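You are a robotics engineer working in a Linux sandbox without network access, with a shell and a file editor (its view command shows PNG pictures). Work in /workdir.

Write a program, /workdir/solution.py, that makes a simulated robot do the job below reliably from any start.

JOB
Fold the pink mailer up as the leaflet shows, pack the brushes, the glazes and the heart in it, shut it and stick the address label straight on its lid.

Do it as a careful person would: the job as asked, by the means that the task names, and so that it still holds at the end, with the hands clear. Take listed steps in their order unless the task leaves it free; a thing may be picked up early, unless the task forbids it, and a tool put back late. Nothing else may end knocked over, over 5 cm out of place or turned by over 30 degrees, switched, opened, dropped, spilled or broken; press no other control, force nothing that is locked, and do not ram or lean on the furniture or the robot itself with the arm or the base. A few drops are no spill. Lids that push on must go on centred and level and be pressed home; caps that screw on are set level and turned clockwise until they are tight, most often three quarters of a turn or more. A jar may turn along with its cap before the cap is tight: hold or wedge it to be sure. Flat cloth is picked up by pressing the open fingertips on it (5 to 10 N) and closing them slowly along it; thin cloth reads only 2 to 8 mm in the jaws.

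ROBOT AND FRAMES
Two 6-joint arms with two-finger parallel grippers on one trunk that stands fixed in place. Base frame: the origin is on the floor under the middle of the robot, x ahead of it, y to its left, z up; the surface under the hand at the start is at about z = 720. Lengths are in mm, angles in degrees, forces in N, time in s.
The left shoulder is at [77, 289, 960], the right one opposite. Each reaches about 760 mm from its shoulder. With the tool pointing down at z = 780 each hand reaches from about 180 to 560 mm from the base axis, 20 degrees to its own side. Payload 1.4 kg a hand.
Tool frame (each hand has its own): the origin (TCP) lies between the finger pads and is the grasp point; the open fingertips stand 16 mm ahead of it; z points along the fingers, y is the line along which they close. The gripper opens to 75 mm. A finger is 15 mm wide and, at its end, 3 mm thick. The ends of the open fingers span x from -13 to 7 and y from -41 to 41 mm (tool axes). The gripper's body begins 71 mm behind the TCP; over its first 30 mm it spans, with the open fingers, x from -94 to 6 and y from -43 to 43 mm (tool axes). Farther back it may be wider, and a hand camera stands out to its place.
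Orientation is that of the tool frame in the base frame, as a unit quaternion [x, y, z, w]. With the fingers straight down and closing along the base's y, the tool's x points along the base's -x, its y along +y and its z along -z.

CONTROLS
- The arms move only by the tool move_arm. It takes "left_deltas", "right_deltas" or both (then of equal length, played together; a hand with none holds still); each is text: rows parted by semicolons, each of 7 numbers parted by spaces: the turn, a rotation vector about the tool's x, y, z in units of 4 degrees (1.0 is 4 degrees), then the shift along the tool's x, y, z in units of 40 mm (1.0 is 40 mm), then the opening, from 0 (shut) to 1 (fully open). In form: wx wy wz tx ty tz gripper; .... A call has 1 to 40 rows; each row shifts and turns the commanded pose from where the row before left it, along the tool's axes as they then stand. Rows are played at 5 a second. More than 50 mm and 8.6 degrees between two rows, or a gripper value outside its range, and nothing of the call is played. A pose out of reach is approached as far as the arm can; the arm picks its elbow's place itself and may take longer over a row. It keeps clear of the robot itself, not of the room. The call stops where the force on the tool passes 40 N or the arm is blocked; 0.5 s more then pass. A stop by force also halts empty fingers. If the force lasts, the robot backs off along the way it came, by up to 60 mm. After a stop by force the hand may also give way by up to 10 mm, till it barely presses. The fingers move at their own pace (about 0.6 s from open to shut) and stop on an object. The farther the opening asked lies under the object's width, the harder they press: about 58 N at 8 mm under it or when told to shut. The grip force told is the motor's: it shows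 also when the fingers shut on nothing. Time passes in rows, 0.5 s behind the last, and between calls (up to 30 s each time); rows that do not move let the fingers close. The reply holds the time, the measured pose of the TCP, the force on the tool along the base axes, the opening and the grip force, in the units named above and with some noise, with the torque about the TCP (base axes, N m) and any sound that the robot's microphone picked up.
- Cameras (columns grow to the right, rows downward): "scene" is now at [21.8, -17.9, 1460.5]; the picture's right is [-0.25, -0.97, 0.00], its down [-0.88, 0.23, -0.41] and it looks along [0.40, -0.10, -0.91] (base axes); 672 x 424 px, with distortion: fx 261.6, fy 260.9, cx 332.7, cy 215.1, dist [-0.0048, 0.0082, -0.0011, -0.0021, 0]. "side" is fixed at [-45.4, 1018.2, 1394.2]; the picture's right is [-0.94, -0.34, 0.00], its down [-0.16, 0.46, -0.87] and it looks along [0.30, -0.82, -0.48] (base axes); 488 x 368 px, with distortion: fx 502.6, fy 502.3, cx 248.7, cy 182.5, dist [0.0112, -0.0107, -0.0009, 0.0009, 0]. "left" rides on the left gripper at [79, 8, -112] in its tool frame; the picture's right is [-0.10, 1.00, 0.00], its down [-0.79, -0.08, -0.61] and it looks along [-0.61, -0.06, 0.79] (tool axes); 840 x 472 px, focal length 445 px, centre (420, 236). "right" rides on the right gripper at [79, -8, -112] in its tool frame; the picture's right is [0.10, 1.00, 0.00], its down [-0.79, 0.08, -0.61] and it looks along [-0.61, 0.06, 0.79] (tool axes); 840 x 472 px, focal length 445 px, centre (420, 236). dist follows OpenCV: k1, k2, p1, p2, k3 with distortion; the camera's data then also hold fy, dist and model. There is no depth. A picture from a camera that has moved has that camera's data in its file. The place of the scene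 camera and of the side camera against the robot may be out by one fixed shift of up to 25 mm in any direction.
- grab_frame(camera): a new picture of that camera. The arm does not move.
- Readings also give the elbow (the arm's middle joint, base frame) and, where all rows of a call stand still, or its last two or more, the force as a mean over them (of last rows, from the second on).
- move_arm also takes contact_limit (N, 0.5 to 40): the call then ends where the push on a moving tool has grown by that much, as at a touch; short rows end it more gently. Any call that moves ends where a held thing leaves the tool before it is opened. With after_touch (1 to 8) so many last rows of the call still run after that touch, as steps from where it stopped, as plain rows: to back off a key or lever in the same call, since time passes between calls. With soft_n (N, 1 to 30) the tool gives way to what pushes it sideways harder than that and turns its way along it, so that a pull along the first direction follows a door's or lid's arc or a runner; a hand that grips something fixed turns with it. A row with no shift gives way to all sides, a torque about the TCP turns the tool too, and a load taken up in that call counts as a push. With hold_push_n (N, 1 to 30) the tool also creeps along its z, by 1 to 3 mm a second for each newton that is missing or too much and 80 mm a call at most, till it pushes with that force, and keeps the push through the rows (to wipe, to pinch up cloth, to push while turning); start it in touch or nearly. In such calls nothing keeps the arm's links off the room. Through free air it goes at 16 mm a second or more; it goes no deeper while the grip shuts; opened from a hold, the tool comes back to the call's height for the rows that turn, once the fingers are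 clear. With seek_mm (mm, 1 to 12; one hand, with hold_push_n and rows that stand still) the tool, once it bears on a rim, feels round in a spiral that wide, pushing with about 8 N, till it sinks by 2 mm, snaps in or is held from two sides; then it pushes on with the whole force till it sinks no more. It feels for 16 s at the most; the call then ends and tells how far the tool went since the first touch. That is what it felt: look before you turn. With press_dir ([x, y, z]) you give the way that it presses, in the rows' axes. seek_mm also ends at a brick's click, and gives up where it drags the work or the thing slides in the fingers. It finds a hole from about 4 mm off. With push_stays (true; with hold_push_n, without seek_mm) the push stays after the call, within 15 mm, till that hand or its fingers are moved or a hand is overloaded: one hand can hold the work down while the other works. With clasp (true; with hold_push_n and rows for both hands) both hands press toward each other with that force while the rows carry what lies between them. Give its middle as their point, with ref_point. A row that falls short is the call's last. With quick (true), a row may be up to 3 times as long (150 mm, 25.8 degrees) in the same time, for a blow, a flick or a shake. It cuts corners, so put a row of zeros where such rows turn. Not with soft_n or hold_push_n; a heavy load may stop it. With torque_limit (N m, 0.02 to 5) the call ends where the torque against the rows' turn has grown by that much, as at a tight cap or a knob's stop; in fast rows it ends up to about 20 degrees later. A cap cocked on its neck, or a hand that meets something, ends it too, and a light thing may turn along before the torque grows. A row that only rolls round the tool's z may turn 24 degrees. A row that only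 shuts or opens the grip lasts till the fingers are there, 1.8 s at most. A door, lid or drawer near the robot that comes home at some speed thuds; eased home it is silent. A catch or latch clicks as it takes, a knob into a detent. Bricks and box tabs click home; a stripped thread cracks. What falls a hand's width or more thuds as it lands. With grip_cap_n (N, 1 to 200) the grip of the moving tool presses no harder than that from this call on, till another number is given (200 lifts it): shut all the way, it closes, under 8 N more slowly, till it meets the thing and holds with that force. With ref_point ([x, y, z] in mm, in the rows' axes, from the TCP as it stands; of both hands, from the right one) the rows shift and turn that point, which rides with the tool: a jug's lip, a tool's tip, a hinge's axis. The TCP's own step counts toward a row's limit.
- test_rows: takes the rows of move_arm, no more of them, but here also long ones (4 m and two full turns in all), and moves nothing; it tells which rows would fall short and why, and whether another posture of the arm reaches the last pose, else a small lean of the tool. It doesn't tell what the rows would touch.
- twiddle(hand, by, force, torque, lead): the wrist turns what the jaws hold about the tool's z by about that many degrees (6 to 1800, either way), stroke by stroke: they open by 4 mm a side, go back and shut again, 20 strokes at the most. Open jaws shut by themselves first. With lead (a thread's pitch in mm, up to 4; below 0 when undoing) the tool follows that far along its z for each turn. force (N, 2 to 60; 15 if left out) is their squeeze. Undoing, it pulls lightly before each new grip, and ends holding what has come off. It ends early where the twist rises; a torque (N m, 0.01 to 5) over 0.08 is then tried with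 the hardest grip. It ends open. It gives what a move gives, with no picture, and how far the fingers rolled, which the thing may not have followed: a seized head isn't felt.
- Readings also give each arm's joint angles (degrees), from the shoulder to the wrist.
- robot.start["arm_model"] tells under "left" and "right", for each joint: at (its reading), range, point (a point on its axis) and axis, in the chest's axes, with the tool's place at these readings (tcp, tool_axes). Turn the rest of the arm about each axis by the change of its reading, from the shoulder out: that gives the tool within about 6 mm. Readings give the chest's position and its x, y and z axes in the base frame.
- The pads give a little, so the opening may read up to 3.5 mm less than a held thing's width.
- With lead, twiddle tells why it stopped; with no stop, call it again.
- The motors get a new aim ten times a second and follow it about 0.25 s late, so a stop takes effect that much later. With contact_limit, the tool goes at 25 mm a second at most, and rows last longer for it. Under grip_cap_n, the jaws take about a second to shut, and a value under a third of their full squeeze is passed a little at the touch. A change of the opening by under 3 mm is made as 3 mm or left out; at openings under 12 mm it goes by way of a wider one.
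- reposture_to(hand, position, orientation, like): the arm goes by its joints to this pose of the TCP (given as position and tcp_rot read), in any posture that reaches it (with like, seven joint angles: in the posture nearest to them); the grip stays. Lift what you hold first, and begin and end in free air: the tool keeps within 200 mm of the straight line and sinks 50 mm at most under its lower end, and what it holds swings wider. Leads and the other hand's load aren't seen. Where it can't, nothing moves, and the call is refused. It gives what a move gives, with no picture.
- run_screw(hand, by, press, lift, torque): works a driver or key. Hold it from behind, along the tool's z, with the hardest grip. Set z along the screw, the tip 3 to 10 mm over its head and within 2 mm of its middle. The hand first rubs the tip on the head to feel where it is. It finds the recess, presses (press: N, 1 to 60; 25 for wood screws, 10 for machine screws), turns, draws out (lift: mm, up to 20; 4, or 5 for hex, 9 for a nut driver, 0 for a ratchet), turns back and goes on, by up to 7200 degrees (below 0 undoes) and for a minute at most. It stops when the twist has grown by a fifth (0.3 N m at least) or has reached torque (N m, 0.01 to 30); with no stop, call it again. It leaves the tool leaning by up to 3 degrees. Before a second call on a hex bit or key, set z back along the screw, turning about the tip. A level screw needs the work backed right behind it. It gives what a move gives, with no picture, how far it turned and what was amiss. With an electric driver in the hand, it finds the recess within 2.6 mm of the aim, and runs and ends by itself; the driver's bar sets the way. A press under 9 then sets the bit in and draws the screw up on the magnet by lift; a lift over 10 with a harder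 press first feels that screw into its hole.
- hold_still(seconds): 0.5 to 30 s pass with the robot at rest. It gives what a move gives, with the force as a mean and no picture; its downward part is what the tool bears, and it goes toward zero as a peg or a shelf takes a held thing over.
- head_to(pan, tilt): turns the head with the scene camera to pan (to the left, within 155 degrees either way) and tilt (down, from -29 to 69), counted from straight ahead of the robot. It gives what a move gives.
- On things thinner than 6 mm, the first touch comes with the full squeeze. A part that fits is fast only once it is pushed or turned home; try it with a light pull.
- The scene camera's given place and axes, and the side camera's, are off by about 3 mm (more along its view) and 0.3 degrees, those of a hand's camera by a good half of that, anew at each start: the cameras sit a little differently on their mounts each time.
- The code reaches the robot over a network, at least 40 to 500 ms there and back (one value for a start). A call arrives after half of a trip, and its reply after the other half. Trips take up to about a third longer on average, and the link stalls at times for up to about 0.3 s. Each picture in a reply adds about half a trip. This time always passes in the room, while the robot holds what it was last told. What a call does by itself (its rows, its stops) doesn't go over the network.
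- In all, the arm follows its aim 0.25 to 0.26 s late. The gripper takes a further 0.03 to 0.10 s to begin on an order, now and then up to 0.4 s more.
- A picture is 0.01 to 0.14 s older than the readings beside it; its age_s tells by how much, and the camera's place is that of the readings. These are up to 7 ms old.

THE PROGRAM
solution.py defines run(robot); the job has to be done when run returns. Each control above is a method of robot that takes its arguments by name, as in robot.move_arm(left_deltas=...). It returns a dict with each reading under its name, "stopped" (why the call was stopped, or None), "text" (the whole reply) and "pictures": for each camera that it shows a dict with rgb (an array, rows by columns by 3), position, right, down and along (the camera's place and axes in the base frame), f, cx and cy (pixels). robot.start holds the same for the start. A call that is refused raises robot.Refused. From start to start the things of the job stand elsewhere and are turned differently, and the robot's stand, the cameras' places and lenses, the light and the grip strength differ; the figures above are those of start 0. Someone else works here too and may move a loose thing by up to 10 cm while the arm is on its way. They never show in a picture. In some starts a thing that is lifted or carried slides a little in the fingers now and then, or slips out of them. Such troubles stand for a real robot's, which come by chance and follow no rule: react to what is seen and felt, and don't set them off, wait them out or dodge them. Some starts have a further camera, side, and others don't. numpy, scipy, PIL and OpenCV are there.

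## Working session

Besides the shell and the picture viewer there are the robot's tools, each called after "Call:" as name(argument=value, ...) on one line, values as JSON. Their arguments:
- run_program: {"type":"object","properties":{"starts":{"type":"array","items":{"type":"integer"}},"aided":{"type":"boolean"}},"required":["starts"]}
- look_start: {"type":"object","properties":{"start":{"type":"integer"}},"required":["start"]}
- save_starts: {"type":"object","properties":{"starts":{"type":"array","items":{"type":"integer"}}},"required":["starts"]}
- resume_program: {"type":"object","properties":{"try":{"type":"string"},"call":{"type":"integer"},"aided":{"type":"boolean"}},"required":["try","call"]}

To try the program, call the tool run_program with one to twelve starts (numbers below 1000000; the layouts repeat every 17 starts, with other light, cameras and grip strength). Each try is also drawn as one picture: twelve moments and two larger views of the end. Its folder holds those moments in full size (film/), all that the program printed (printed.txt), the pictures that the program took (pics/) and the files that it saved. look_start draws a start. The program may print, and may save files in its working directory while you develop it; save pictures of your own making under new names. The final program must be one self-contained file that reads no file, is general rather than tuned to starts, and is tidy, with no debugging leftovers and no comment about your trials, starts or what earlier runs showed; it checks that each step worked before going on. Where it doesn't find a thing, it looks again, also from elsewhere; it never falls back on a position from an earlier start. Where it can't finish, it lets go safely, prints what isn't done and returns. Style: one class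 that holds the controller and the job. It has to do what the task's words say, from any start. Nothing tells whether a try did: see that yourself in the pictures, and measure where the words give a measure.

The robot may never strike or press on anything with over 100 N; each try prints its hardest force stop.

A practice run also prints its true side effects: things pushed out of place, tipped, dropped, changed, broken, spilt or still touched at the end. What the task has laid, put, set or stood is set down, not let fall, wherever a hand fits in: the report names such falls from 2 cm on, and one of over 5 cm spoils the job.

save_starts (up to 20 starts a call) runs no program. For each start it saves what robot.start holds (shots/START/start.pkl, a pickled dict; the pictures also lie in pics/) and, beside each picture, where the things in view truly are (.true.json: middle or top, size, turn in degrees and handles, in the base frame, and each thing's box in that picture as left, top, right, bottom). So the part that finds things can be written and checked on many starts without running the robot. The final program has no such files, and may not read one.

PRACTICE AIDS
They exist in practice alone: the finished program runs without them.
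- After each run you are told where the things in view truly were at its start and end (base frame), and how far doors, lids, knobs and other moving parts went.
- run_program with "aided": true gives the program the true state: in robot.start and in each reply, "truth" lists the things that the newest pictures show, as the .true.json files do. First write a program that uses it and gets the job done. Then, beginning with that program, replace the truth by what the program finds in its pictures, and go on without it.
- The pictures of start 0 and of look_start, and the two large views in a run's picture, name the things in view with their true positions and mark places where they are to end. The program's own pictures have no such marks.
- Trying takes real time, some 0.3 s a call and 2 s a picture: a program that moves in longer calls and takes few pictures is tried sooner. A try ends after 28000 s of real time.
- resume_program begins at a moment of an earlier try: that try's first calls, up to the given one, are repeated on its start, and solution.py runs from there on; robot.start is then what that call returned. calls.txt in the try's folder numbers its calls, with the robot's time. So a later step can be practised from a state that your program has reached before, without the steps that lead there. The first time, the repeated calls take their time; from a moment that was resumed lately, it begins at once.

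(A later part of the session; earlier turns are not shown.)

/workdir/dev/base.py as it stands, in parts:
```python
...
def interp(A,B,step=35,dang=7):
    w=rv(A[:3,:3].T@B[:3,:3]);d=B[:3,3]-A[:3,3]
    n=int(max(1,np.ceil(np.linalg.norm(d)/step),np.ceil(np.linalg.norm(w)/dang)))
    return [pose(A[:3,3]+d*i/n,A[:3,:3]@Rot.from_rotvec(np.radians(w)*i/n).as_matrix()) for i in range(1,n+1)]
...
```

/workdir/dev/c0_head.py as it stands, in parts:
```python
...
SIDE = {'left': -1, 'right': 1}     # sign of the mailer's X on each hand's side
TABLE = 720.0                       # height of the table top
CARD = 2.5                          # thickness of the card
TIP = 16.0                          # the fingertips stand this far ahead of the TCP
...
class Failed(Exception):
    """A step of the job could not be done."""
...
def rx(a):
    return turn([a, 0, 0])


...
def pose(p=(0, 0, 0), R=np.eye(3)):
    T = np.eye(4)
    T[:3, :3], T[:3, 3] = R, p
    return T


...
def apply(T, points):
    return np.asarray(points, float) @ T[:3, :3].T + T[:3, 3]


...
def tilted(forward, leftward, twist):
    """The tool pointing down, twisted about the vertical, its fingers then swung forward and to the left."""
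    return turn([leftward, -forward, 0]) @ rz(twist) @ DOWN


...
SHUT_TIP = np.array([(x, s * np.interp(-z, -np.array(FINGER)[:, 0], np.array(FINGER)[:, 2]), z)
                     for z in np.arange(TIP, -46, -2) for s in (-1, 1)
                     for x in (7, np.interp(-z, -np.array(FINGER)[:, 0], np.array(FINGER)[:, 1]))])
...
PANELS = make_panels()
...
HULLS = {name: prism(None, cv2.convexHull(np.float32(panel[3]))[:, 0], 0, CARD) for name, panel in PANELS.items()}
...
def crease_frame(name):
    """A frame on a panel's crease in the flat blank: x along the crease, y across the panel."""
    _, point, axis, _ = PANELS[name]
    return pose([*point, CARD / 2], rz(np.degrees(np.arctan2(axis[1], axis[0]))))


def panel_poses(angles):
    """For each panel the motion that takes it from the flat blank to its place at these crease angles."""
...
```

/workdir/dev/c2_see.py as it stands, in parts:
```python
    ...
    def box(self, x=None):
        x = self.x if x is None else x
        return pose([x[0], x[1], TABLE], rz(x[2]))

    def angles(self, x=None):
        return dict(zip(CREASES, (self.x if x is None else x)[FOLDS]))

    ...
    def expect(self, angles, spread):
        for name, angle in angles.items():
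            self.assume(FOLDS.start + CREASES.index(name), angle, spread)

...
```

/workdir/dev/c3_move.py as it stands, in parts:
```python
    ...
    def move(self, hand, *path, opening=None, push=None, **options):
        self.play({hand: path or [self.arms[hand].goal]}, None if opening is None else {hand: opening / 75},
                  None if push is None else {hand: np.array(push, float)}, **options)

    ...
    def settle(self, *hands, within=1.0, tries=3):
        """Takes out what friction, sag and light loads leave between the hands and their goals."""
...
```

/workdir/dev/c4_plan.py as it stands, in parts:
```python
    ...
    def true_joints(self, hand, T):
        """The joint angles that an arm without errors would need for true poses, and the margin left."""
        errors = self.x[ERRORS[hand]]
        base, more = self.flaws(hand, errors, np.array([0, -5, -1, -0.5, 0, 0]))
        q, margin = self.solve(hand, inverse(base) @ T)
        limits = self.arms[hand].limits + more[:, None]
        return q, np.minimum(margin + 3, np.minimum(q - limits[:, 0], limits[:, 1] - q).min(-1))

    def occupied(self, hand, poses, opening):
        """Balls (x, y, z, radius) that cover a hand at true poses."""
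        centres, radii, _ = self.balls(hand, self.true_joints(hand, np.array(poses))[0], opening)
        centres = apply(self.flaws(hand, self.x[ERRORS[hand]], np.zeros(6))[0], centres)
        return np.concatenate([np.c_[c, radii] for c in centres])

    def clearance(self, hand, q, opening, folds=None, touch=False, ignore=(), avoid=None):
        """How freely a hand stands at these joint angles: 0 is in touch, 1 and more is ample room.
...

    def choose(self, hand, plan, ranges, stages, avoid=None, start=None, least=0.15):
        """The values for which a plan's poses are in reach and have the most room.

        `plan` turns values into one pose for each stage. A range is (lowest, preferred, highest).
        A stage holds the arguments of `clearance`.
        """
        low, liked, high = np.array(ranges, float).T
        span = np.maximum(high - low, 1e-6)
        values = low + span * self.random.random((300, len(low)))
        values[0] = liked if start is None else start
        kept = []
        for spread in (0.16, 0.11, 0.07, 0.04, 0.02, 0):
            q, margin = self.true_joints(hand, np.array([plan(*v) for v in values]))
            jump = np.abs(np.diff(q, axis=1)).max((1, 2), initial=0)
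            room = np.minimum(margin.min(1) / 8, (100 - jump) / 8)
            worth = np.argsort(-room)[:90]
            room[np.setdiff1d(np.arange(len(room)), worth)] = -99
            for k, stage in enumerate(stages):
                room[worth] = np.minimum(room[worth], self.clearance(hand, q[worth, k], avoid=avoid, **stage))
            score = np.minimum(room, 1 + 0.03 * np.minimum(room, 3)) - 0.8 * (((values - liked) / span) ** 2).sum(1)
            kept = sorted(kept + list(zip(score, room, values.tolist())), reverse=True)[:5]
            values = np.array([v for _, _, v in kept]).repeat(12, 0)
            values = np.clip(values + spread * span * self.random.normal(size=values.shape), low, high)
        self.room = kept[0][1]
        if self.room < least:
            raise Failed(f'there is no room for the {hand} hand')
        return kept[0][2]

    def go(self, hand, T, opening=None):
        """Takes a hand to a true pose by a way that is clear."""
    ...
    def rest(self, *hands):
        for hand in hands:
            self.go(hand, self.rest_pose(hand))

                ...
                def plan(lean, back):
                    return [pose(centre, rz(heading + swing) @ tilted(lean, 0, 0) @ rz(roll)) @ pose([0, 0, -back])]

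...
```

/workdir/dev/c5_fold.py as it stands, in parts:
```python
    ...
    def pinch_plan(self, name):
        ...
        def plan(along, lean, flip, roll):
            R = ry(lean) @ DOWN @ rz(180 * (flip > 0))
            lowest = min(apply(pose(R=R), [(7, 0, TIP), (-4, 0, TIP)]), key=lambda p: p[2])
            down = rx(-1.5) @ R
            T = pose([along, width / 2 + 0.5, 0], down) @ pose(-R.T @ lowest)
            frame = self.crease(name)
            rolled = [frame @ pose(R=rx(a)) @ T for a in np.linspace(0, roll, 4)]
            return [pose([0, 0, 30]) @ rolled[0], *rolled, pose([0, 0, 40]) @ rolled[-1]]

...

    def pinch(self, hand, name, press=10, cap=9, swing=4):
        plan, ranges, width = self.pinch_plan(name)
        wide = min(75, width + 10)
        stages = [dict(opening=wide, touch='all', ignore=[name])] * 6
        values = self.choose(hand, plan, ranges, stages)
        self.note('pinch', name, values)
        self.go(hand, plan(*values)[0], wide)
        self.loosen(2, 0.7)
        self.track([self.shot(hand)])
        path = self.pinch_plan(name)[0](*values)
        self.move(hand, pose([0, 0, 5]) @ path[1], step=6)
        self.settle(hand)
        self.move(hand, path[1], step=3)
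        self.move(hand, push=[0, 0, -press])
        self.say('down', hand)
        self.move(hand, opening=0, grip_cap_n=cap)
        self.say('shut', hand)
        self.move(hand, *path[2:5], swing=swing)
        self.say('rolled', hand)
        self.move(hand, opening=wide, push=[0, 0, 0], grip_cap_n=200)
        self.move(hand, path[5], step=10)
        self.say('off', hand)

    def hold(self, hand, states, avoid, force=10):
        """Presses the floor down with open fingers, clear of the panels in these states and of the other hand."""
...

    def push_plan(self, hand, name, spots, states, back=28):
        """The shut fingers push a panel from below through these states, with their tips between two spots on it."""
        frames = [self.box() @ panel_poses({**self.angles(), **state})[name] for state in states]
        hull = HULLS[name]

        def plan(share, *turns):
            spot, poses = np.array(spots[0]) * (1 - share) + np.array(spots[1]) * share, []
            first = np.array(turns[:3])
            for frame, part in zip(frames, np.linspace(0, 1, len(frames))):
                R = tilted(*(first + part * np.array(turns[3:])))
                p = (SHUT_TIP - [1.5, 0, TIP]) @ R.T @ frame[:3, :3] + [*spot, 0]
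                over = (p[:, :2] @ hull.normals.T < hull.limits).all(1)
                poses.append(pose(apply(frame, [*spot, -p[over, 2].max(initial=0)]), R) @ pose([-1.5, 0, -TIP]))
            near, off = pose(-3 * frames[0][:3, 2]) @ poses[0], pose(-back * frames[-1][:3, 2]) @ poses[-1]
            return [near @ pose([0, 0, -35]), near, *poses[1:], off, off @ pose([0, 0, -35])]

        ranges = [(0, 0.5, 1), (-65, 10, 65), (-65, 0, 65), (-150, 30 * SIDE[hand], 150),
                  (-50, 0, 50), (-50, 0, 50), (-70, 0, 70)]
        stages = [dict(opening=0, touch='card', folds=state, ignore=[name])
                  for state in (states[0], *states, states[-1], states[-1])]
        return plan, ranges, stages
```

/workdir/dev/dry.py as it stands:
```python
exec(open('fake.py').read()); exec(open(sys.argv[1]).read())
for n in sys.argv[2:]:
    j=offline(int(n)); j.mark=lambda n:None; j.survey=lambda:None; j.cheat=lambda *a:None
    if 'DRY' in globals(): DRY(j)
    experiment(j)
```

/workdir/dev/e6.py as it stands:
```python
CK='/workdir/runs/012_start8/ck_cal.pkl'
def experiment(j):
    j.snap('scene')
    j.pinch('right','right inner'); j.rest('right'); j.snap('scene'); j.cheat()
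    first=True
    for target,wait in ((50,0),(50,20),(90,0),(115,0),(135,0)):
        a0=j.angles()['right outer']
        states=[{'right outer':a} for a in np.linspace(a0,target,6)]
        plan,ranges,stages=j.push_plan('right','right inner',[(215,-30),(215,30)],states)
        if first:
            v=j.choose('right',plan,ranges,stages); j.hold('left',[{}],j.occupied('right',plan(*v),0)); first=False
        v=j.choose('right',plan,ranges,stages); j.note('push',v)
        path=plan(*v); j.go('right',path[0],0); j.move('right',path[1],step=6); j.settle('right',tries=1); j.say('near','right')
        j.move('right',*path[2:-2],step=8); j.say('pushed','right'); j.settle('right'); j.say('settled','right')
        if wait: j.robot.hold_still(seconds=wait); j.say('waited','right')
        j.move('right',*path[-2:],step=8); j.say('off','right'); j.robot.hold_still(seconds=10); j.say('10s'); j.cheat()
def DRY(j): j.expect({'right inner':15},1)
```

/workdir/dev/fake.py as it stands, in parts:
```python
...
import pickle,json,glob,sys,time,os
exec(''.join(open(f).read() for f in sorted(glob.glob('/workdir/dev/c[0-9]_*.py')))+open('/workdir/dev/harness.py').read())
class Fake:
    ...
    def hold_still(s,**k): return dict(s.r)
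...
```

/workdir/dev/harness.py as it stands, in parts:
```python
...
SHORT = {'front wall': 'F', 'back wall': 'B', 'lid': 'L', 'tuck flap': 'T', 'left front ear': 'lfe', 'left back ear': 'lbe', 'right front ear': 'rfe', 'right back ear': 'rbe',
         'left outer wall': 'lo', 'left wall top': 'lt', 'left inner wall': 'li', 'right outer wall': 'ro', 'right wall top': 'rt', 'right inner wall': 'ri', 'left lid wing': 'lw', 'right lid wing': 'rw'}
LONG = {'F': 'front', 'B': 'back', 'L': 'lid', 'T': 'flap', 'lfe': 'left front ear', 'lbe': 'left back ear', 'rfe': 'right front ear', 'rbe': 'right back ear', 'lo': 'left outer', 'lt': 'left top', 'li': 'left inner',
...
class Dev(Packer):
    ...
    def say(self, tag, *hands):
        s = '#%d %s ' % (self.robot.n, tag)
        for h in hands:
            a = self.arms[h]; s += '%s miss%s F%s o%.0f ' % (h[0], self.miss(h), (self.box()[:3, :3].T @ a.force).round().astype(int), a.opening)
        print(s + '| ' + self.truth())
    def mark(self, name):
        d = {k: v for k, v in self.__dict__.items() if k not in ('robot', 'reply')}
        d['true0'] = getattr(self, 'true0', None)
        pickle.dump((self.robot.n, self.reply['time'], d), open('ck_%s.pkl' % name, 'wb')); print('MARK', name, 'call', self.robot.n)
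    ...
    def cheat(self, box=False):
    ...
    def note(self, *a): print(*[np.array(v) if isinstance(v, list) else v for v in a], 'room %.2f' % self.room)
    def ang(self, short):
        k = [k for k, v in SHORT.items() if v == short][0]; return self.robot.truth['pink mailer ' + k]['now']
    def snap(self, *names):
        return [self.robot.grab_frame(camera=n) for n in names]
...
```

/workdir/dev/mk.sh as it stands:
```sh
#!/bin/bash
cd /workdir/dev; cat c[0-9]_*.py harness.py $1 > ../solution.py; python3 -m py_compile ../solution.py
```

```bash
cd /workdir/dev; python3 - <<'EOF'
s=open('harness.py').read()
s=s.replace("    def ang(","""    def choose(self, hand, plan, ranges, stages, avoid=None, start=None, least=0.15):
        v = super().choose(hand, plan, ranges, stages, avoid, start, -1e9)
        if self.room < max(least, getattr(self, 'WHY', 0)): self.why(hand, plan(*v), stages, avoid, v)
        if self.room < least: raise Failed('no room ' + hand)
        return v
    def why(self, hand, poses, stages, avoid, v):
        q, m = self.true_joints(hand, np.array(poses)); out = []
        for k, st in enumerate(stages):
            c = self.clearance(hand, q[k:k + 1], avoid=avoid, **st)[0]; s = '%d:' % k
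            if m[k] < 6: s += ' lim%.0f %s' % (m[k], q[k].astype(int))
            if c < 0.7:
                s += ' c%.1f' % c
                for n in [*PANELS, *self.things, 'plate']:
                    if self.clearance(hand, q[k:k + 1], avoid=avoid, **{**st, 'ignore': [*st.get('ignore', ()), n]})[0] > c + 0.01: s += ' ' + n; break
                else: s += ' arm' if self.clearance(hand, q[k:k + 1], avoid=np.array([[0, 0, 9e3, 1.]]), **st)[0] > c + 0.01 else ' table?'
            if len(s) > 3: out.append(s)
        print('  why', hand, np.array(v), 'room %.2f' % self.room, '; '.join(out))
    def ang(""")
open('harness.py','w').write(s)
EOF
python3 dry.py e6.py 8 2>&1 | tail -8
```

```text
  why right [  0.9 -17.4  53.4  23.3   7.6   4.   -2.6] room -2.78 0: lim-15 [ -7  97  13 102  40 -45] c-2.8 label feeder; 1: lim2 [ -3  88  35  85  39 -41] c-2.8 table?; 2: lim5 [ -3  80  45  82  38 -40] c-1.7 label feeder; 3: c-0.9 label feeder; 4: c0.1 label feeder
Traceback (most recent call last):
  File "/workdir/dev/dry.py", line 5, in <module>
    experiment(j)
    ~~~~~~~~~~^^^
  File "<string>", line 11, in experiment
  File "<string>", line 948, in choose
Failed: no room right
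```

```bash
cd /workdir/dev; python3 - <<'EOF'
s=open('c5_fold.py').read()
a=s.index("    def push_plan")
s=s[:a]+'''    def push_plan(self, hand, name, edge, states, depth=16, back=28):
        """The shut fingers push a panel through these states, with their tips under a stretch of its edge."""
        frames = [self.box() @ panel_poses({**self.angles(), **state})[name] for state in states]
        hull, inward = HULLS[name], -crease_frame(name)[:2, 1]

        def plan(share, first_depth, *turns):
            poses = []
            for frame, part in zip(frames, np.linspace(0, 1, len(frames))):
                spot = [1 - share, share] @ np.array(edge) + inward * np.interp(part, [0, 0.3], [first_depth, depth])
                R = tilted(*(np.array(turns[:3]) + part * np.array(turns[3:])))
                p = (SHUT_TIP - [1.5, 0, TIP]) @ R.T @ frame[:3, :3] + [*spot, 0]
                over = (p[:, :2] @ hull.normals.T < hull.limits).all(1)
                poses.append(pose(apply(frame, [*spot, -p[over, 2].max(initial=0)]), R) @ pose([-1.5, 0, -TIP]))
            near, off = pose(-2 * frames[0][:3, 2]) @ poses[0], pose(-back * frames[-1][:3, 2]) @ poses[-1]
            return [near @ pose([0, 0, -35]), near, *poses[1:], off, off @ pose([0, 0, -35])]

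        ranges = [(0, 0.5, 1), (4, depth, depth), (-65, 10, 65), (-65, 0, 65), (-150, 30 * SIDE[hand], 150),
                  (-50, 0, 50), (-50, 0, 50), (-70, 0, 70)]
        stages = [dict(opening=0, touch='card', folds=state, ignore=[name])
                  for state in (states[0], *states, states[-1], states[-1])]
        return plan, ranges, stages
'''
open('c5_fold.py','w').write(s)
s=open('e6.py').read()
s=s.replace("'right'","'X'").replace("'left'","'right'").replace("'X'","'left'").replace("right inner","left inner").replace("right outer","left outer").replace("[(215,-30),(215,30)]","[(-229.3,-30),(-229.3,30)]")
open('e6.py','w').write(s)
EOF
python3 dry.py e6.py 8 2>&1 | tail -12; ./mk.sh e6.py
```

```text
push [  0.4   6.7  15.9 -40.   13.2 -33.9  49.4 -31. ] room 1.06
push [  0.3   9.3  17.3 -47.2  15.8 -31.3  30.2  12.4] room 0.66
push [  0.7   5.1  15.7 -39.5  12.5 -12.6  14.8  15.9] room 1.20
push [  0.7   6.3  24.7 -50.3  17.  -33.3  27.   27.8] room 0.68
  why left [  0.2   7.3  28.4 -39.1  53.9  18.9  29.4 -20.9] room -0.64 0: c-0.5 plate; 1: c-0.6 table?; 2: c0.3 plate; 3: c0.5 plate; 8: c-0.4 plate
Traceback (most recent call last):
  File "/workdir/dev/dry.py", line 5, in <module>
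    experiment(j)
    ~~~~~~~~~~^^^
  File "<string>", line 12, in experiment
  File "<string>", line 948, in choose
Failed: no room left
```

```bash
cd /workdir/dev; python3 - <<'EOF'
s=open('c4_plan.py').read()
s=s.replace("self.random.random((300, len(low)))","self.random.random((100 * len(low), len(low)))")
s=s.replace("for spread in (0.16, 0.11, 0.07, 0.04, 0.02, 0):","for spread in np.geomspace(0.2, 0.015, 2 * len(low)):")
s=s.replace("np.argsort(-room)[:90]","np.argsort(-room)[:150]")
open('c4_plan.py','w').write(s)
EOF
./mk.sh e6.py
```

```text
(no output)
```

Call:
resume_program(try="012_start8", call=21, aided=true)

```text
start 8: the program ran to its end; ended at 257 s after 61 calls; force stops 0; side effects: kit box is still touched; picture: runs/013_start8/film.png
truly, at the start (base frame, mm): pink mailer middle [375.0, -1.0, 721.0], turned -76.0 degrees; brushes middle [533.0, 399.0, 738.0], turned -58.0 degrees; pink mailer inside top [379.0, 0.0, 723.0], turned -76.0 degrees; glazes middle [471.0, 357.0, 739.0], turned -53.0 degrees; heart middle [419.0, 298.0, 738.0], turned -62.0 degrees; address label middle [413.0, -312.0, 795.0], turned -116.0 degrees; label feeder middle [453.0, -332.0, 757.0], turned -116.0 degrees; pink mailer left inner wall middle [326.0, 192.0, 721.0], turned to 0.0 degrees (shut 90.0, open 0.0); pink mailer left wall top middle [334.0, 159.0, 721.0], turned to -0.0 degrees (shut 90.0, open 0.0); pink mailer left outer wall middle [343.0, 125.0, 721.0], turned to -0.0 degrees (shut 90.0, open 0.0); pink mailer left back ear middle [432.0, 139.0, 721.0], turned to 0.0 degrees (shut 90.0, open 0.0); pink mailer left front ear middle [259.0, 94.0, 721.0], turned to -0.0 degrees (shut 90.0, open 0.0); goods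 board middle [471.0, 357.0, 725.0], turned -56.0 degrees; pink mailer right inner wall middle [425.0, -194.0, 721.0], turned to 0.0 degrees (shut 90.0, open 0.0); pink mailer right front ear middle [319.0, -140.0, 721.0], turned to -0.0 degrees (shut 90.0, open 0.0); pink mailer left lid wing middle [523.0, 151.0, 721.0], turned to 0.0 degrees (shut 90.0, open 0.0)
truly, at the end (base frame, mm): pink mailer middle [378.0, -17.0, 721.0], turned -68.0 degrees; brushes middle [533.0, 399.0, 738.0], turned -58.0 degrees; pink mailer inside top [382.0, -15.0, 723.0], turned -68.0 degrees; glazes middle [471.0, 357.0, 739.0], turned -53.0 degrees; heart middle [419.0, 298.0, 738.0], turned -62.0 degrees; address label middle [413.0, -312.0, 795.0], turned -116.0 degrees; pink mailer right outer wall middle [426.0, -138.0, 722.0], turned to 0.0 degrees (shut 90.0, open 0.0); pink mailer back wall middle [463.0, 17.0, 721.0], turned to -0.0 degrees (shut 90.0, open 0.0); pink mailer front wall middle [295.0, -50.0, 722.0], turned to 0.0 degrees (shut 90.0, open 0.0); pink mailer left inner wall middle [332.0, 99.0, 819.0], turned to -5.5 degrees (shut 90.0, open 0.0); pink mailer right back ear middle [506.0, -96.0, 722.0], turned to 0.0 degrees (shut 90.0, open 0.0); pink mailer right front ear middle [340.0, -162.0, 722.0], turned to 0.0 degrees (shut 90.0, open 0.0); pink mailer right wall top middle [439.0, -170.0, 722.0], turned to -0.0 degrees (shut 90.0, open 0.0); pink mailer left wall top middle [336.0, 90.0, 786.0], turned to 1.4 degrees (shut 90.0, open 0.0); pink mailer left outer wall middle [339.0, 82.0, 752.0], turned to 75.9 degrees (shut 90.0, open 0.0); pink mailer right inner wall middle [452.0, -202.0, 722.0], turned to -0.0 degrees (shut 90.0, open 0.0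)
truly, parts that move: pink mailer left inner wall turns from 90 (shut) to 0 (open) degrees: 0 at the start, -33.6 to 41.6 on the way, -5.5 at the end; pink mailer left wall top turns from 90 (shut) to 0 (open) degrees: -0 at the start, -10.6 to 10.3 on the way, 1.4 at the end; pink mailer left outer wall turns from 90 (shut) to 0 (open) degrees: -0 at the start, -0 to 140.3 on the way, 75.9 at the end; pink mailer left back ear turns from 90 (shut) to 0 (open) degrees: 0 at the start, 0 to 0 on the way, 0 at the end; pink mailer left front ear turns from 90 (shut) to 0 (open) degrees: -0 at the start, -0 to -0 on the way, 0 at the end; pink mailer right inner wall turns from 90 (shut) to 0 (open) degrees: 0 at the start, 0 to 0 on the way, -0 at the end; pink mailer right front ear turns from 90 (shut) to 0 (open) degrees: -0 at the start, -0 to -0 on the way, 0 at the end; pink mailer left lid wing turns from 90 (shut) to 0 (open) degrees: 0 at the start, 0 to 0 on the way, 0 at the end

hold right [50.  0. 50. 10.] room 4.19
#39 held r miss[0.1 0.9 0.5] F[ 1 -2 10] o40 | box[376, -3, 721] y-76 t0 li15
push [  0.8   6.6  23.7 -38.2  21.3   1.1  -0.3   3.7] room 1.46
#42 near l miss[-0.7 -1.5 -1. ] F[ 0 -1  0] o0 | box[376, -3, 721] y-76 t0 li15
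#43 pushed l miss[-3.1 -0.9 -3.1] F[-1  0 -1] o0 | box[376, -3, 721] y-76 t0 lo32 lt10 li33
#46 settled l miss[-0.3  1.6 -0.5] F[-1  1  1] o0 | box[376, -3, 721] y-76 t0 lo35 lt9 li32
#47 off l miss[0.5 2.2 0.6] F[ 1  0 -2] o0 | box[376, -3, 721] y-76 t0 lo13 li16
#48 10s | box[376, -3, 721] y-76 t0 lo13 li16
push [  0.5  15.5   5.7 -12.5  10.9   0.4  -2.    1.8] room 3.44
#50 near l miss[-0.2 -0.  -0.5] F[0 0 0] o0 | box[376, -3, 721] y-76 t0 lo13 li16
#51 pushed l miss[-2.7  0.3 -2.1] F[-1  0  0] o0 | box[376, -3, 721] y-76 t0 lo37 lt6 li27
#53 settled l miss[-0.3  0.5  0.6] F[ 0 -1 -1] o0 | box[376, -3, 721] y-76 t0 lo38 lt7 li27
#54 waited l miss[-0.3  0.5  0.6] F[ 0 -1 -1] o0 | box[376, -3, 721] y-76 t0 lo38 lt7 li27
#55 off l miss[3.  2.1 0.8] F[ 0  0 -1] o0 | box[376, -3, 721] y-76 t0 lo17 li17
#56 10s | box[376, -3, 721] y-76 t0 lo17 li17
push [ 0.5 15.6  6.9 -5.2 11.4  7.  -4.3  1.6] room 3.12
#59 near l miss[0.5 2.1 0.5] F[ 0  0 -1] o0 | box[376, -3, 721] y-76 t0 lo17 li17
#60 pushed l miss[-3.7  1.3 -0.8] F[-3 -2  0] o0 | box[376, -3, 721] y-76 t0 lo78 lt7 li29
#63 settled l miss[ 0.8  1.4 -0.3] F[-2 -1  0] o0 | box[376, -3, 721] y-76 t0 lo81 lt7 li28
#64 off l miss[4.1 2.1 0.8] F[ 0  0 -1] o0 | box[376, -3, 721] y-76 t0 lo40 li17
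#65 10s | box[376, -3, 721] y-76 t0 lo40 li17
push [  0.5  16.   13.7 -22.3  13.    5.  -10.4   7.9] room 2.97
#67 near l miss[ 0.5 -0.1 -0.2] F[0 0 0] o0 | box[376, -3, 721] y-76 t0 lo40 li17
#68 pushed l miss[-5.9 -0.2  2. ] F[-5 -1  7] o0 | box[376, -3, 721] y-76 t0 lo106 lt4 li22
#71 settled l miss[-2.2 -0.5  1.1] F[-11  -2  13] o0 | box[376, -3, 721] y-76 t0 lo112 li14
#72 off l miss[ 7.7 -2.3 -9.1] F[0 0 0] o0 | box[376, -3, 721] y-76 t0 lo59 li17
#73 10s | box[376, -3, 721] y-75 t0 lo59 li17
push [ 0.2 15.5 27.5 -8.5 38.4 10.7  1.6 17.2] room 1.81
#76 near l miss[-0.2  1.6 -2.5] F[ 0 -1 -1] o0 | box[376, -3, 721] y-75 t0 lo59 li17
#77 pushed l miss[-32.    6.1 -17.2] F[-6  0  3] o0 | box[378, -6, 721] y-74 t0 lo140 lt-10 li-33
#80 settled l miss[-20.5  -1.7 -13.2] F[-6  2  0] o0 | box[379, -16, 721] y-69 t0 lo138 lt-8 li-30
#81 off l miss[25.  -4.6 18.2] F[ 1  0 -1] o0 | box[378, -17, 721] y-68 t0 lo75 li-5
#82 10s | box[378, -17, 721] y-68 t0 lo75 li-5
```

```bash
cd /workdir/dev
python3 - <<'EOF'
s=open('c5_fold.py').read()
s=s.replace("def push_plan(self, hand, name, edge, states, depth=16, back=28):","def push_plan(self, hand, name, edge, states, depth=16, back=28, upper=False):")
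s=s.replace("""        hull, inward = HULLS[name], -crease_frame(name)[:2, 1]
""","""        if upper:
            frames = [frame @ np.diag([1, 1, -1, 1]) @ pose([0, 0, -CARD]) for frame in frames]
        hull, inward = HULLS[name], -crease_frame(name)[:2, 1]
""")
open('c5_fold.py','w').write(s)
EOF
cat > e6.py <<'EOF'
CK='/workdir/runs/012_start8/ck_cal.pkl'
def experiment(j):
    j.snap('scene'); j.say=lambda *a:None; j.note=lambda *a:None
    j.pinch('left','left inner'); j.rest('left'); j.snap('scene'); j.cheat()
    first=True
    A=lambda:(j.ang('lo'),j.ang('lt'),j.ang('li'))
    for target,wait in ((90,0),(90,0),(90,0),(90,30),(90,120),(-30,0),(90,0),(-45,0),(90,0)):
        a0=j.angles()['left outer']; up=target<0
        if up: target+=a0
        states=[{'left outer':a} for a in np.linspace(a0,target,6)]
        plan,ranges,stages=j.push_plan('left','left inner',[(-229.3,-30),(-229.3,30)],states,back=45,upper=up)
        if first:
            v=j.choose('left',plan,ranges,stages); j.hold('right',[{},{'left outer':100,'left inner':40}],j.occupied('left',plan(*v),0)); first=False
        v=j.choose('left',plan,ranges,stages)
        path=plan(*v); j.go('left',path[0],0); j.move('left',path[1],step=6)
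        j.move('left',*path[2:-2],step=8); p=A()
        for _ in range(wait//30): j.robot.hold_still(seconds=30)
        p2=A(); j.move('left',*path[-2:],step=8); r=A(); j.robot.hold_still(seconds=30 if wait else 2); print(round(target),wait,p,p2,r,A()); j.cheat()
EOF
./mk.sh e6.py
```

```text
(no output)
```

Call:
resume_program(try="012_start8", call=21, aided=true)

```text
start 8: the program ran to its end; ended at 463 s after 68 calls; force stops 0; side effects: kit box is still touched; picture: runs/014_start8/film.png
truly, at the start (base frame, mm): pink mailer middle [375.0, -1.0, 721.0], turned -76.0 degrees; brushes middle [533.0, 399.0, 738.0], turned -58.0 degrees; pink mailer inside top [379.0, 0.0, 723.0], turned -76.0 degrees; glazes middle [471.0, 357.0, 739.0], turned -53.0 degrees; heart middle [419.0, 298.0, 738.0], turned -62.0 degrees; address label middle [413.0, -312.0, 795.0], turned -116.0 degrees; label feeder middle [453.0, -332.0, 757.0], turned -116.0 degrees; pink mailer left inner wall middle [326.0, 192.0, 721.0], turned to 0.0 degrees (shut 90.0, open 0.0); pink mailer left wall top middle [334.0, 159.0, 721.0], turned to -0.0 degrees (shut 90.0, open 0.0); pink mailer left outer wall middle [343.0, 125.0, 721.0], turned to -0.0 degrees (shut 90.0, open 0.0); pink mailer left back ear middle [432.0, 139.0, 721.0], turned to 0.0 degrees (shut 90.0, open 0.0); pink mailer left front ear middle [259.0, 94.0, 721.0], turned to -0.0 degrees (shut 90.0, open 0.0); goods board middle [471.0, 357.0, 725.0], turned -56.0 degrees; pink mailer right inner wall middle [425.0, -194.0, 721.0], turned to 0.0 degrees (shut 90.0, open 0.0); pink mailer right front ear middle [319.0, -140.0, 721.0], turned to -0.0 degrees (shut 90.0, open 0.0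); pink mailer left lid wing middle [523.0, 151.0, 721.0], turned to 0.0 degrees (shut 90.0, open 0.0)
truly, at the end (base frame, mm): pink mailer middle [376.0, -2.0, 721.0], turned -76.0 degrees; brushes middle [533.0, 399.0, 738.0], turned -58.0 degrees; pink mailer inside top [380.0, -1.0, 723.0], turned -76.0 degrees; glazes middle [471.0, 357.0, 739.0], turned -53.0 degrees; heart middle [419.0, 298.0, 738.0], turned -62.0 degrees; address label middle [413.0, -312.0, 795.0], turned -116.0 degrees; pink mailer right outer wall middle [409.0, -128.0, 722.0], turned to 0.0 degrees (shut 90.0, open 0.0); pink mailer back wall middle [464.0, 21.0, 721.0], turned to 0.0 degrees (shut 90.0, open 0.0); pink mailer left inner wall middle [332.0, 169.0, 784.0], turned to 17.1 degrees (shut 90.0, open 0.0); pink mailer front wall middle [289.0, -24.0, 721.0], turned to 0.0 degrees (shut 90.0, open 0.0); pink mailer right back ear middle [493.0, -97.0, 721.0], turned to 0.0 degrees (shut 90.0, open 0.0); pink mailer right wall top middle [418.0, -162.0, 722.0], turned to -0.0 degrees (shut 90.0, open 0.0); pink mailer right front ear middle [320.0, -141.0, 721.0], turned to 0.0 degrees (shut 90.0, open 0.0); pink mailer left wall top middle [338.0, 147.0, 758.0], turned to 1.0 degrees (shut 90.0, open 0.0); pink mailer right inner wall middle [426.0, -195.0, 722.0], turned to -0.0 degrees (shut 90.0, open 0.0); pink mailer left outer wall middle [345.0, 119.0, 739.0], turned to 33.2 degrees (shut 90.0, open 0.0)
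truly, parts that move: pink mailer left inner wall turns from 90 (shut) to 0 (open) degrees: 0 at the start, 0 to 41.8 on the way, 17.1 at the end; pink mailer left wall top turns from 90 (shut) to 0 (open) degrees: -0 at the start, -1.8 to 7.4 on the way, 1 at the end; pink mailer left outer wall turns from 90 (shut) to 0 (open) degrees: -0 at the start, -0 to 85.4 on the way, 33.2 at the end; pink mailer left back ear turns from 90 (shut) to 0 (open) degrees: 0 at the start, 0 to 0 on the way, 0 at the end; pink mailer left front ear turns from 90 (shut) to 0 (open) degrees: -0 at the start, -0 to -0 on the way, -0 at the end; pink mailer right inner wall turns from 90 (shut) to 0 (open) degrees: 0 at the start, 0 to 0 on the way, -0 at the end; pink mailer right front ear turns from 90 (shut) to 0 (open) degrees: -0 at the start, -0 to -0 on the way, 0 at the end; pink mailer left lid wing turns from 90 (shut) to 0 (open) degrees: 0 at the start, 0 to 0 on the way, 0 at the end
90 0 (80.1, 7.4, 27.9) (80.1, 7.4, 27.9) (36.3, 0.9, 17.1) (36.3, 0.9, 17.1)
90 0 (82.3, 5.0, 23.8) (82.3, 5.0, 23.8) (39.3, 0.9, 17.1) (39.3, 0.9, 17.1)
90 0 (83.5, 4.5, 22.9) (83.5, 4.5, 22.9) (41.5, 1.0, 17.2) (41.5, 1.0, 17.2)
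90 30 (83.4, 4.5, 23.0) (84.0, 4.5, 23.0) (46.6, 1.1, 17.3) (46.6, 1.1, 17.3)
90 120 (84.6, 3.5, 21.0) (85.4, 3.6, 21.2) (47.5, 1.1, 17.3) (47.5, 1.1, 17.3)
18 0 (19.2, -1.6, 12.3) (19.2, -1.6, 12.3) (33.8, -1.6, 12.3) (33.8, -1.6, 12.3)
90 0 (81.7, 3.7, 21.5) (81.7, 3.7, 21.5) (44.3, 1.1, 17.3) (44.3, 1.1, 17.3)
-1 0 (1.6, -1.8, 11.9) (1.6, -1.8, 11.9) (15.6, -1.7, 11.9) (15.6, -1.7, 11.9)
90 0 (79.7, 5.3, 24.3) (79.7, 5.3, 24.3) (33.2, 1.0, 17.1) (33.2, 1.0, 17.1)
```

```bash
cd /workdir/dev
python3 - <<'EOF'
s=open('c5_fold.py').read()
a=s.index("    def push_plan")
s=s[:a]+'''    def contact(self, name, state, stretch, depth=16, upper=False):
        """Where a panel can be pushed: under a stretch of its edge, with the fingertips up to `depth` from it."""
        frame = self.box() @ panel_poses({**self.angles(), **state})[name]
        R = frame[:3, :3] @ crease_frame(name)[:3, :3]
        return SimpleNamespace(name=name, state=state, depth=depth, out=R[:, 1], way=R[:, 2] * (-1 if upper else 1),
                               ends=apply(frame, [(*p, CARD * upper) for p in stretch]))

    @staticmethod
    def touching(contact, share, R):
        """The pose in which the shut fingers, turned by R, touch a panel at a contact."""
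        p = (SHUT_TIP - [1.5, 0, TIP]) @ R.T
        out, high = p @ contact.out, p @ contact.way
        edge = [1 - share, share] @ contact.ends
        lag = 14 if contact.way[2] < 0.5 else np.clip(edge[2] - TABLE - 8, 3, 14)
        depth = out[high > lag].min(initial=contact.depth)
        tip = edge - depth * contact.out - high[out <= depth + 1e-6].max(initial=0) * contact.way
        return pose(tip - R @ [1.5, 0, TIP] - np.clip(10 - depth, 0, 5) * contact.out, R), depth

    def push_plan(self, hand, contacts, liked, back=30, ignore=()):
        """The shut fingers push through these contacts and then give way again. `liked` are their first and last tilts."""
        def plan(share, twist, more, *tilts):
            poses = []
            for contact, part in zip(contacts, np.linspace(0, 1, len(contacts))):
                poses.append(self.touching(contact, share, tilted(*[1 - part, part] @ np.reshape(tilts, (2, 2)), twist + part * more))[0])
            near = pose(7 * contacts[0].out - contacts[0].way) @ poses[0]
            off = pose(-back * contacts[-1].way) @ poses[-1]
            return [near @ pose([0, 0, -35]), near, *poses, off, off @ pose([0, 0, -35])]

        ranges = [(0, 0.5, 1), (-150, 30 * SIDE[hand], 150), (-90, 0, 90)]
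        ranges += [(-65, v, 65) for x, y in liked for v in self.box()[:2, :2] @ [x, y]]
        stages = [dict(opening=0, touch='card', folds=c.state, ignore=[c.name, *ignore])
                  for c in (*contacts[:1] * 2, *contacts, *contacts[-1:] * 2)]
        return plan, ranges, stages
'''
s=s.replace("down = rx(-1.5) @ R","down = rx(-np.degrees(3 / width)) @ R")
s=s.replace("press=10, cap=9","press=13, cap=10")
open('c5_fold.py','w').write(s)
EOF
cat > e7.py <<'EOF'
CK='/workdir/runs/012_start8/ck_cal.pkl'
def lift(j,hand,name,short):
    for k in range(3):
        j.pinch(hand,name); j.cheat()
        if j.angles()[name]>10: return
def push(j,hand,plan,ranges,stages,wait=0):
    v=j.choose(hand,plan,ranges,stages); j.note('push',v)
    path=plan(*v); j.go(hand,path[0],0); j.move(hand,path[1],step=6); j.settle(hand,tries=1); j.say('near',hand)
    j.move(hand,*path[2:-2],step=8); j.say('pushed',hand)
    if wait: j.robot.hold_still(seconds=wait)
    j.move(hand,*path[-2:],step=8); j.say('off',hand); j.cheat()
def experiment(j):
    j.snap('scene')
    lift(j,'right','right wing','rw'); j.rest('right')
    lift(j,'right','front','F'); j.rest('right'); j.snap('scene'); j.cheat(); j.mark('front')
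    first=True
    for target in (140,160,176):
        states=[{'front':a} for a in np.linspace(j.angles()['front'],target,9)]
        P=lambda: j.push_plan('right',[j.contact('front',s,[(40,-121.9),(85,-121.9)]) for s in states],[(-10,25),(-15,0)],back=45)
        if first:
            plan,ranges,stages=P(); v=j.choose('right',plan,ranges,stages); j.hold('left',[{},{'front':90},{'front':135},{'front':178}],j.occupied('right',plan(*v),0)); first=False
        push(j,'right',*P())
def DRY(j): j.expect({'front':15,'right wing':15},1)
EOF
python3 dry.py e7.py 8 2>&1 | tail -12; ./mk.sh e7.py
```

```text
pinch right wing [-192.7   34.5    0.1   43.4] room 1.02
pinch front [ 54.9 -31.9  -0.2  43.9] room 1.02
hold left [-68.7  13.   15.3 -23.1] room 1.53
push [ 0.5 80.2 -4.8 16.1 25.4 -8.4 22.6] room 1.97
push [  1.  -35.   -0.5 -27.4  27.5  13.2  -9.9] room 0.96
push [  0.5  88.7 -20.5  10.1  24.1 -21.5  22.9] room 2.04
```

```bash
cd /workdir; ls; ls dev; wc -l dev/*.py
```

```text
__pycache__
dev
pics
runs
shots
solution.py
start0
base.py
c0_head.py
c1_arm.py
c2_see.py
c3_move.py
c4_plan.py
c5_fold.py
dry.py
e1.py
e2.py
e3.py
e4.py
e5.py
e6.py
e7.py
fake.py
harness.py
last.sh
lay.py
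mk.sh
mont.py
old
p1.py
p2.py
rect.py
t1.py
t10.py
t11.py
t12.py
t13.py
t14.py
t2.py
t3.py
t4.py
t5.py
t6.py
t7.py
t8.py
t9.py
   53 dev/base.py
  241 dev/c0_head.py
  122 dev/c1_arm.py
  182 dev/c2_see.py
   86 dev/c3_move.py
  156 dev/c4_plan.py
  112 dev/c5_fold.py
    5 dev/dry.py
   16 dev/e1.py
   18 dev/e2.py
   18 dev/e3.py
   24 dev/e4.py
    8 dev/e5.py
   18 dev/e6.py
   23 dev/e7.py
   29 dev/fake.py
   85 dev/harness.py
   27 dev/lay.py
   21 dev/mont.py
   30 dev/p1.py
   40 dev/p2.py
   20 dev/rect.py
   28 dev/t1.py
   11 dev/t10.py
   20 dev/t11.py
   15 dev/t12.py
   10 dev/t13.py
    8 dev/t14.py
   21 dev/t2.py
   61 dev/t3.py
   25 dev/t4.py
   35 dev/t5.py
   18 dev/t6.py
   55 dev/t7.py
   21 dev/t8.py
   30 dev/t9.py
 1692 total
```

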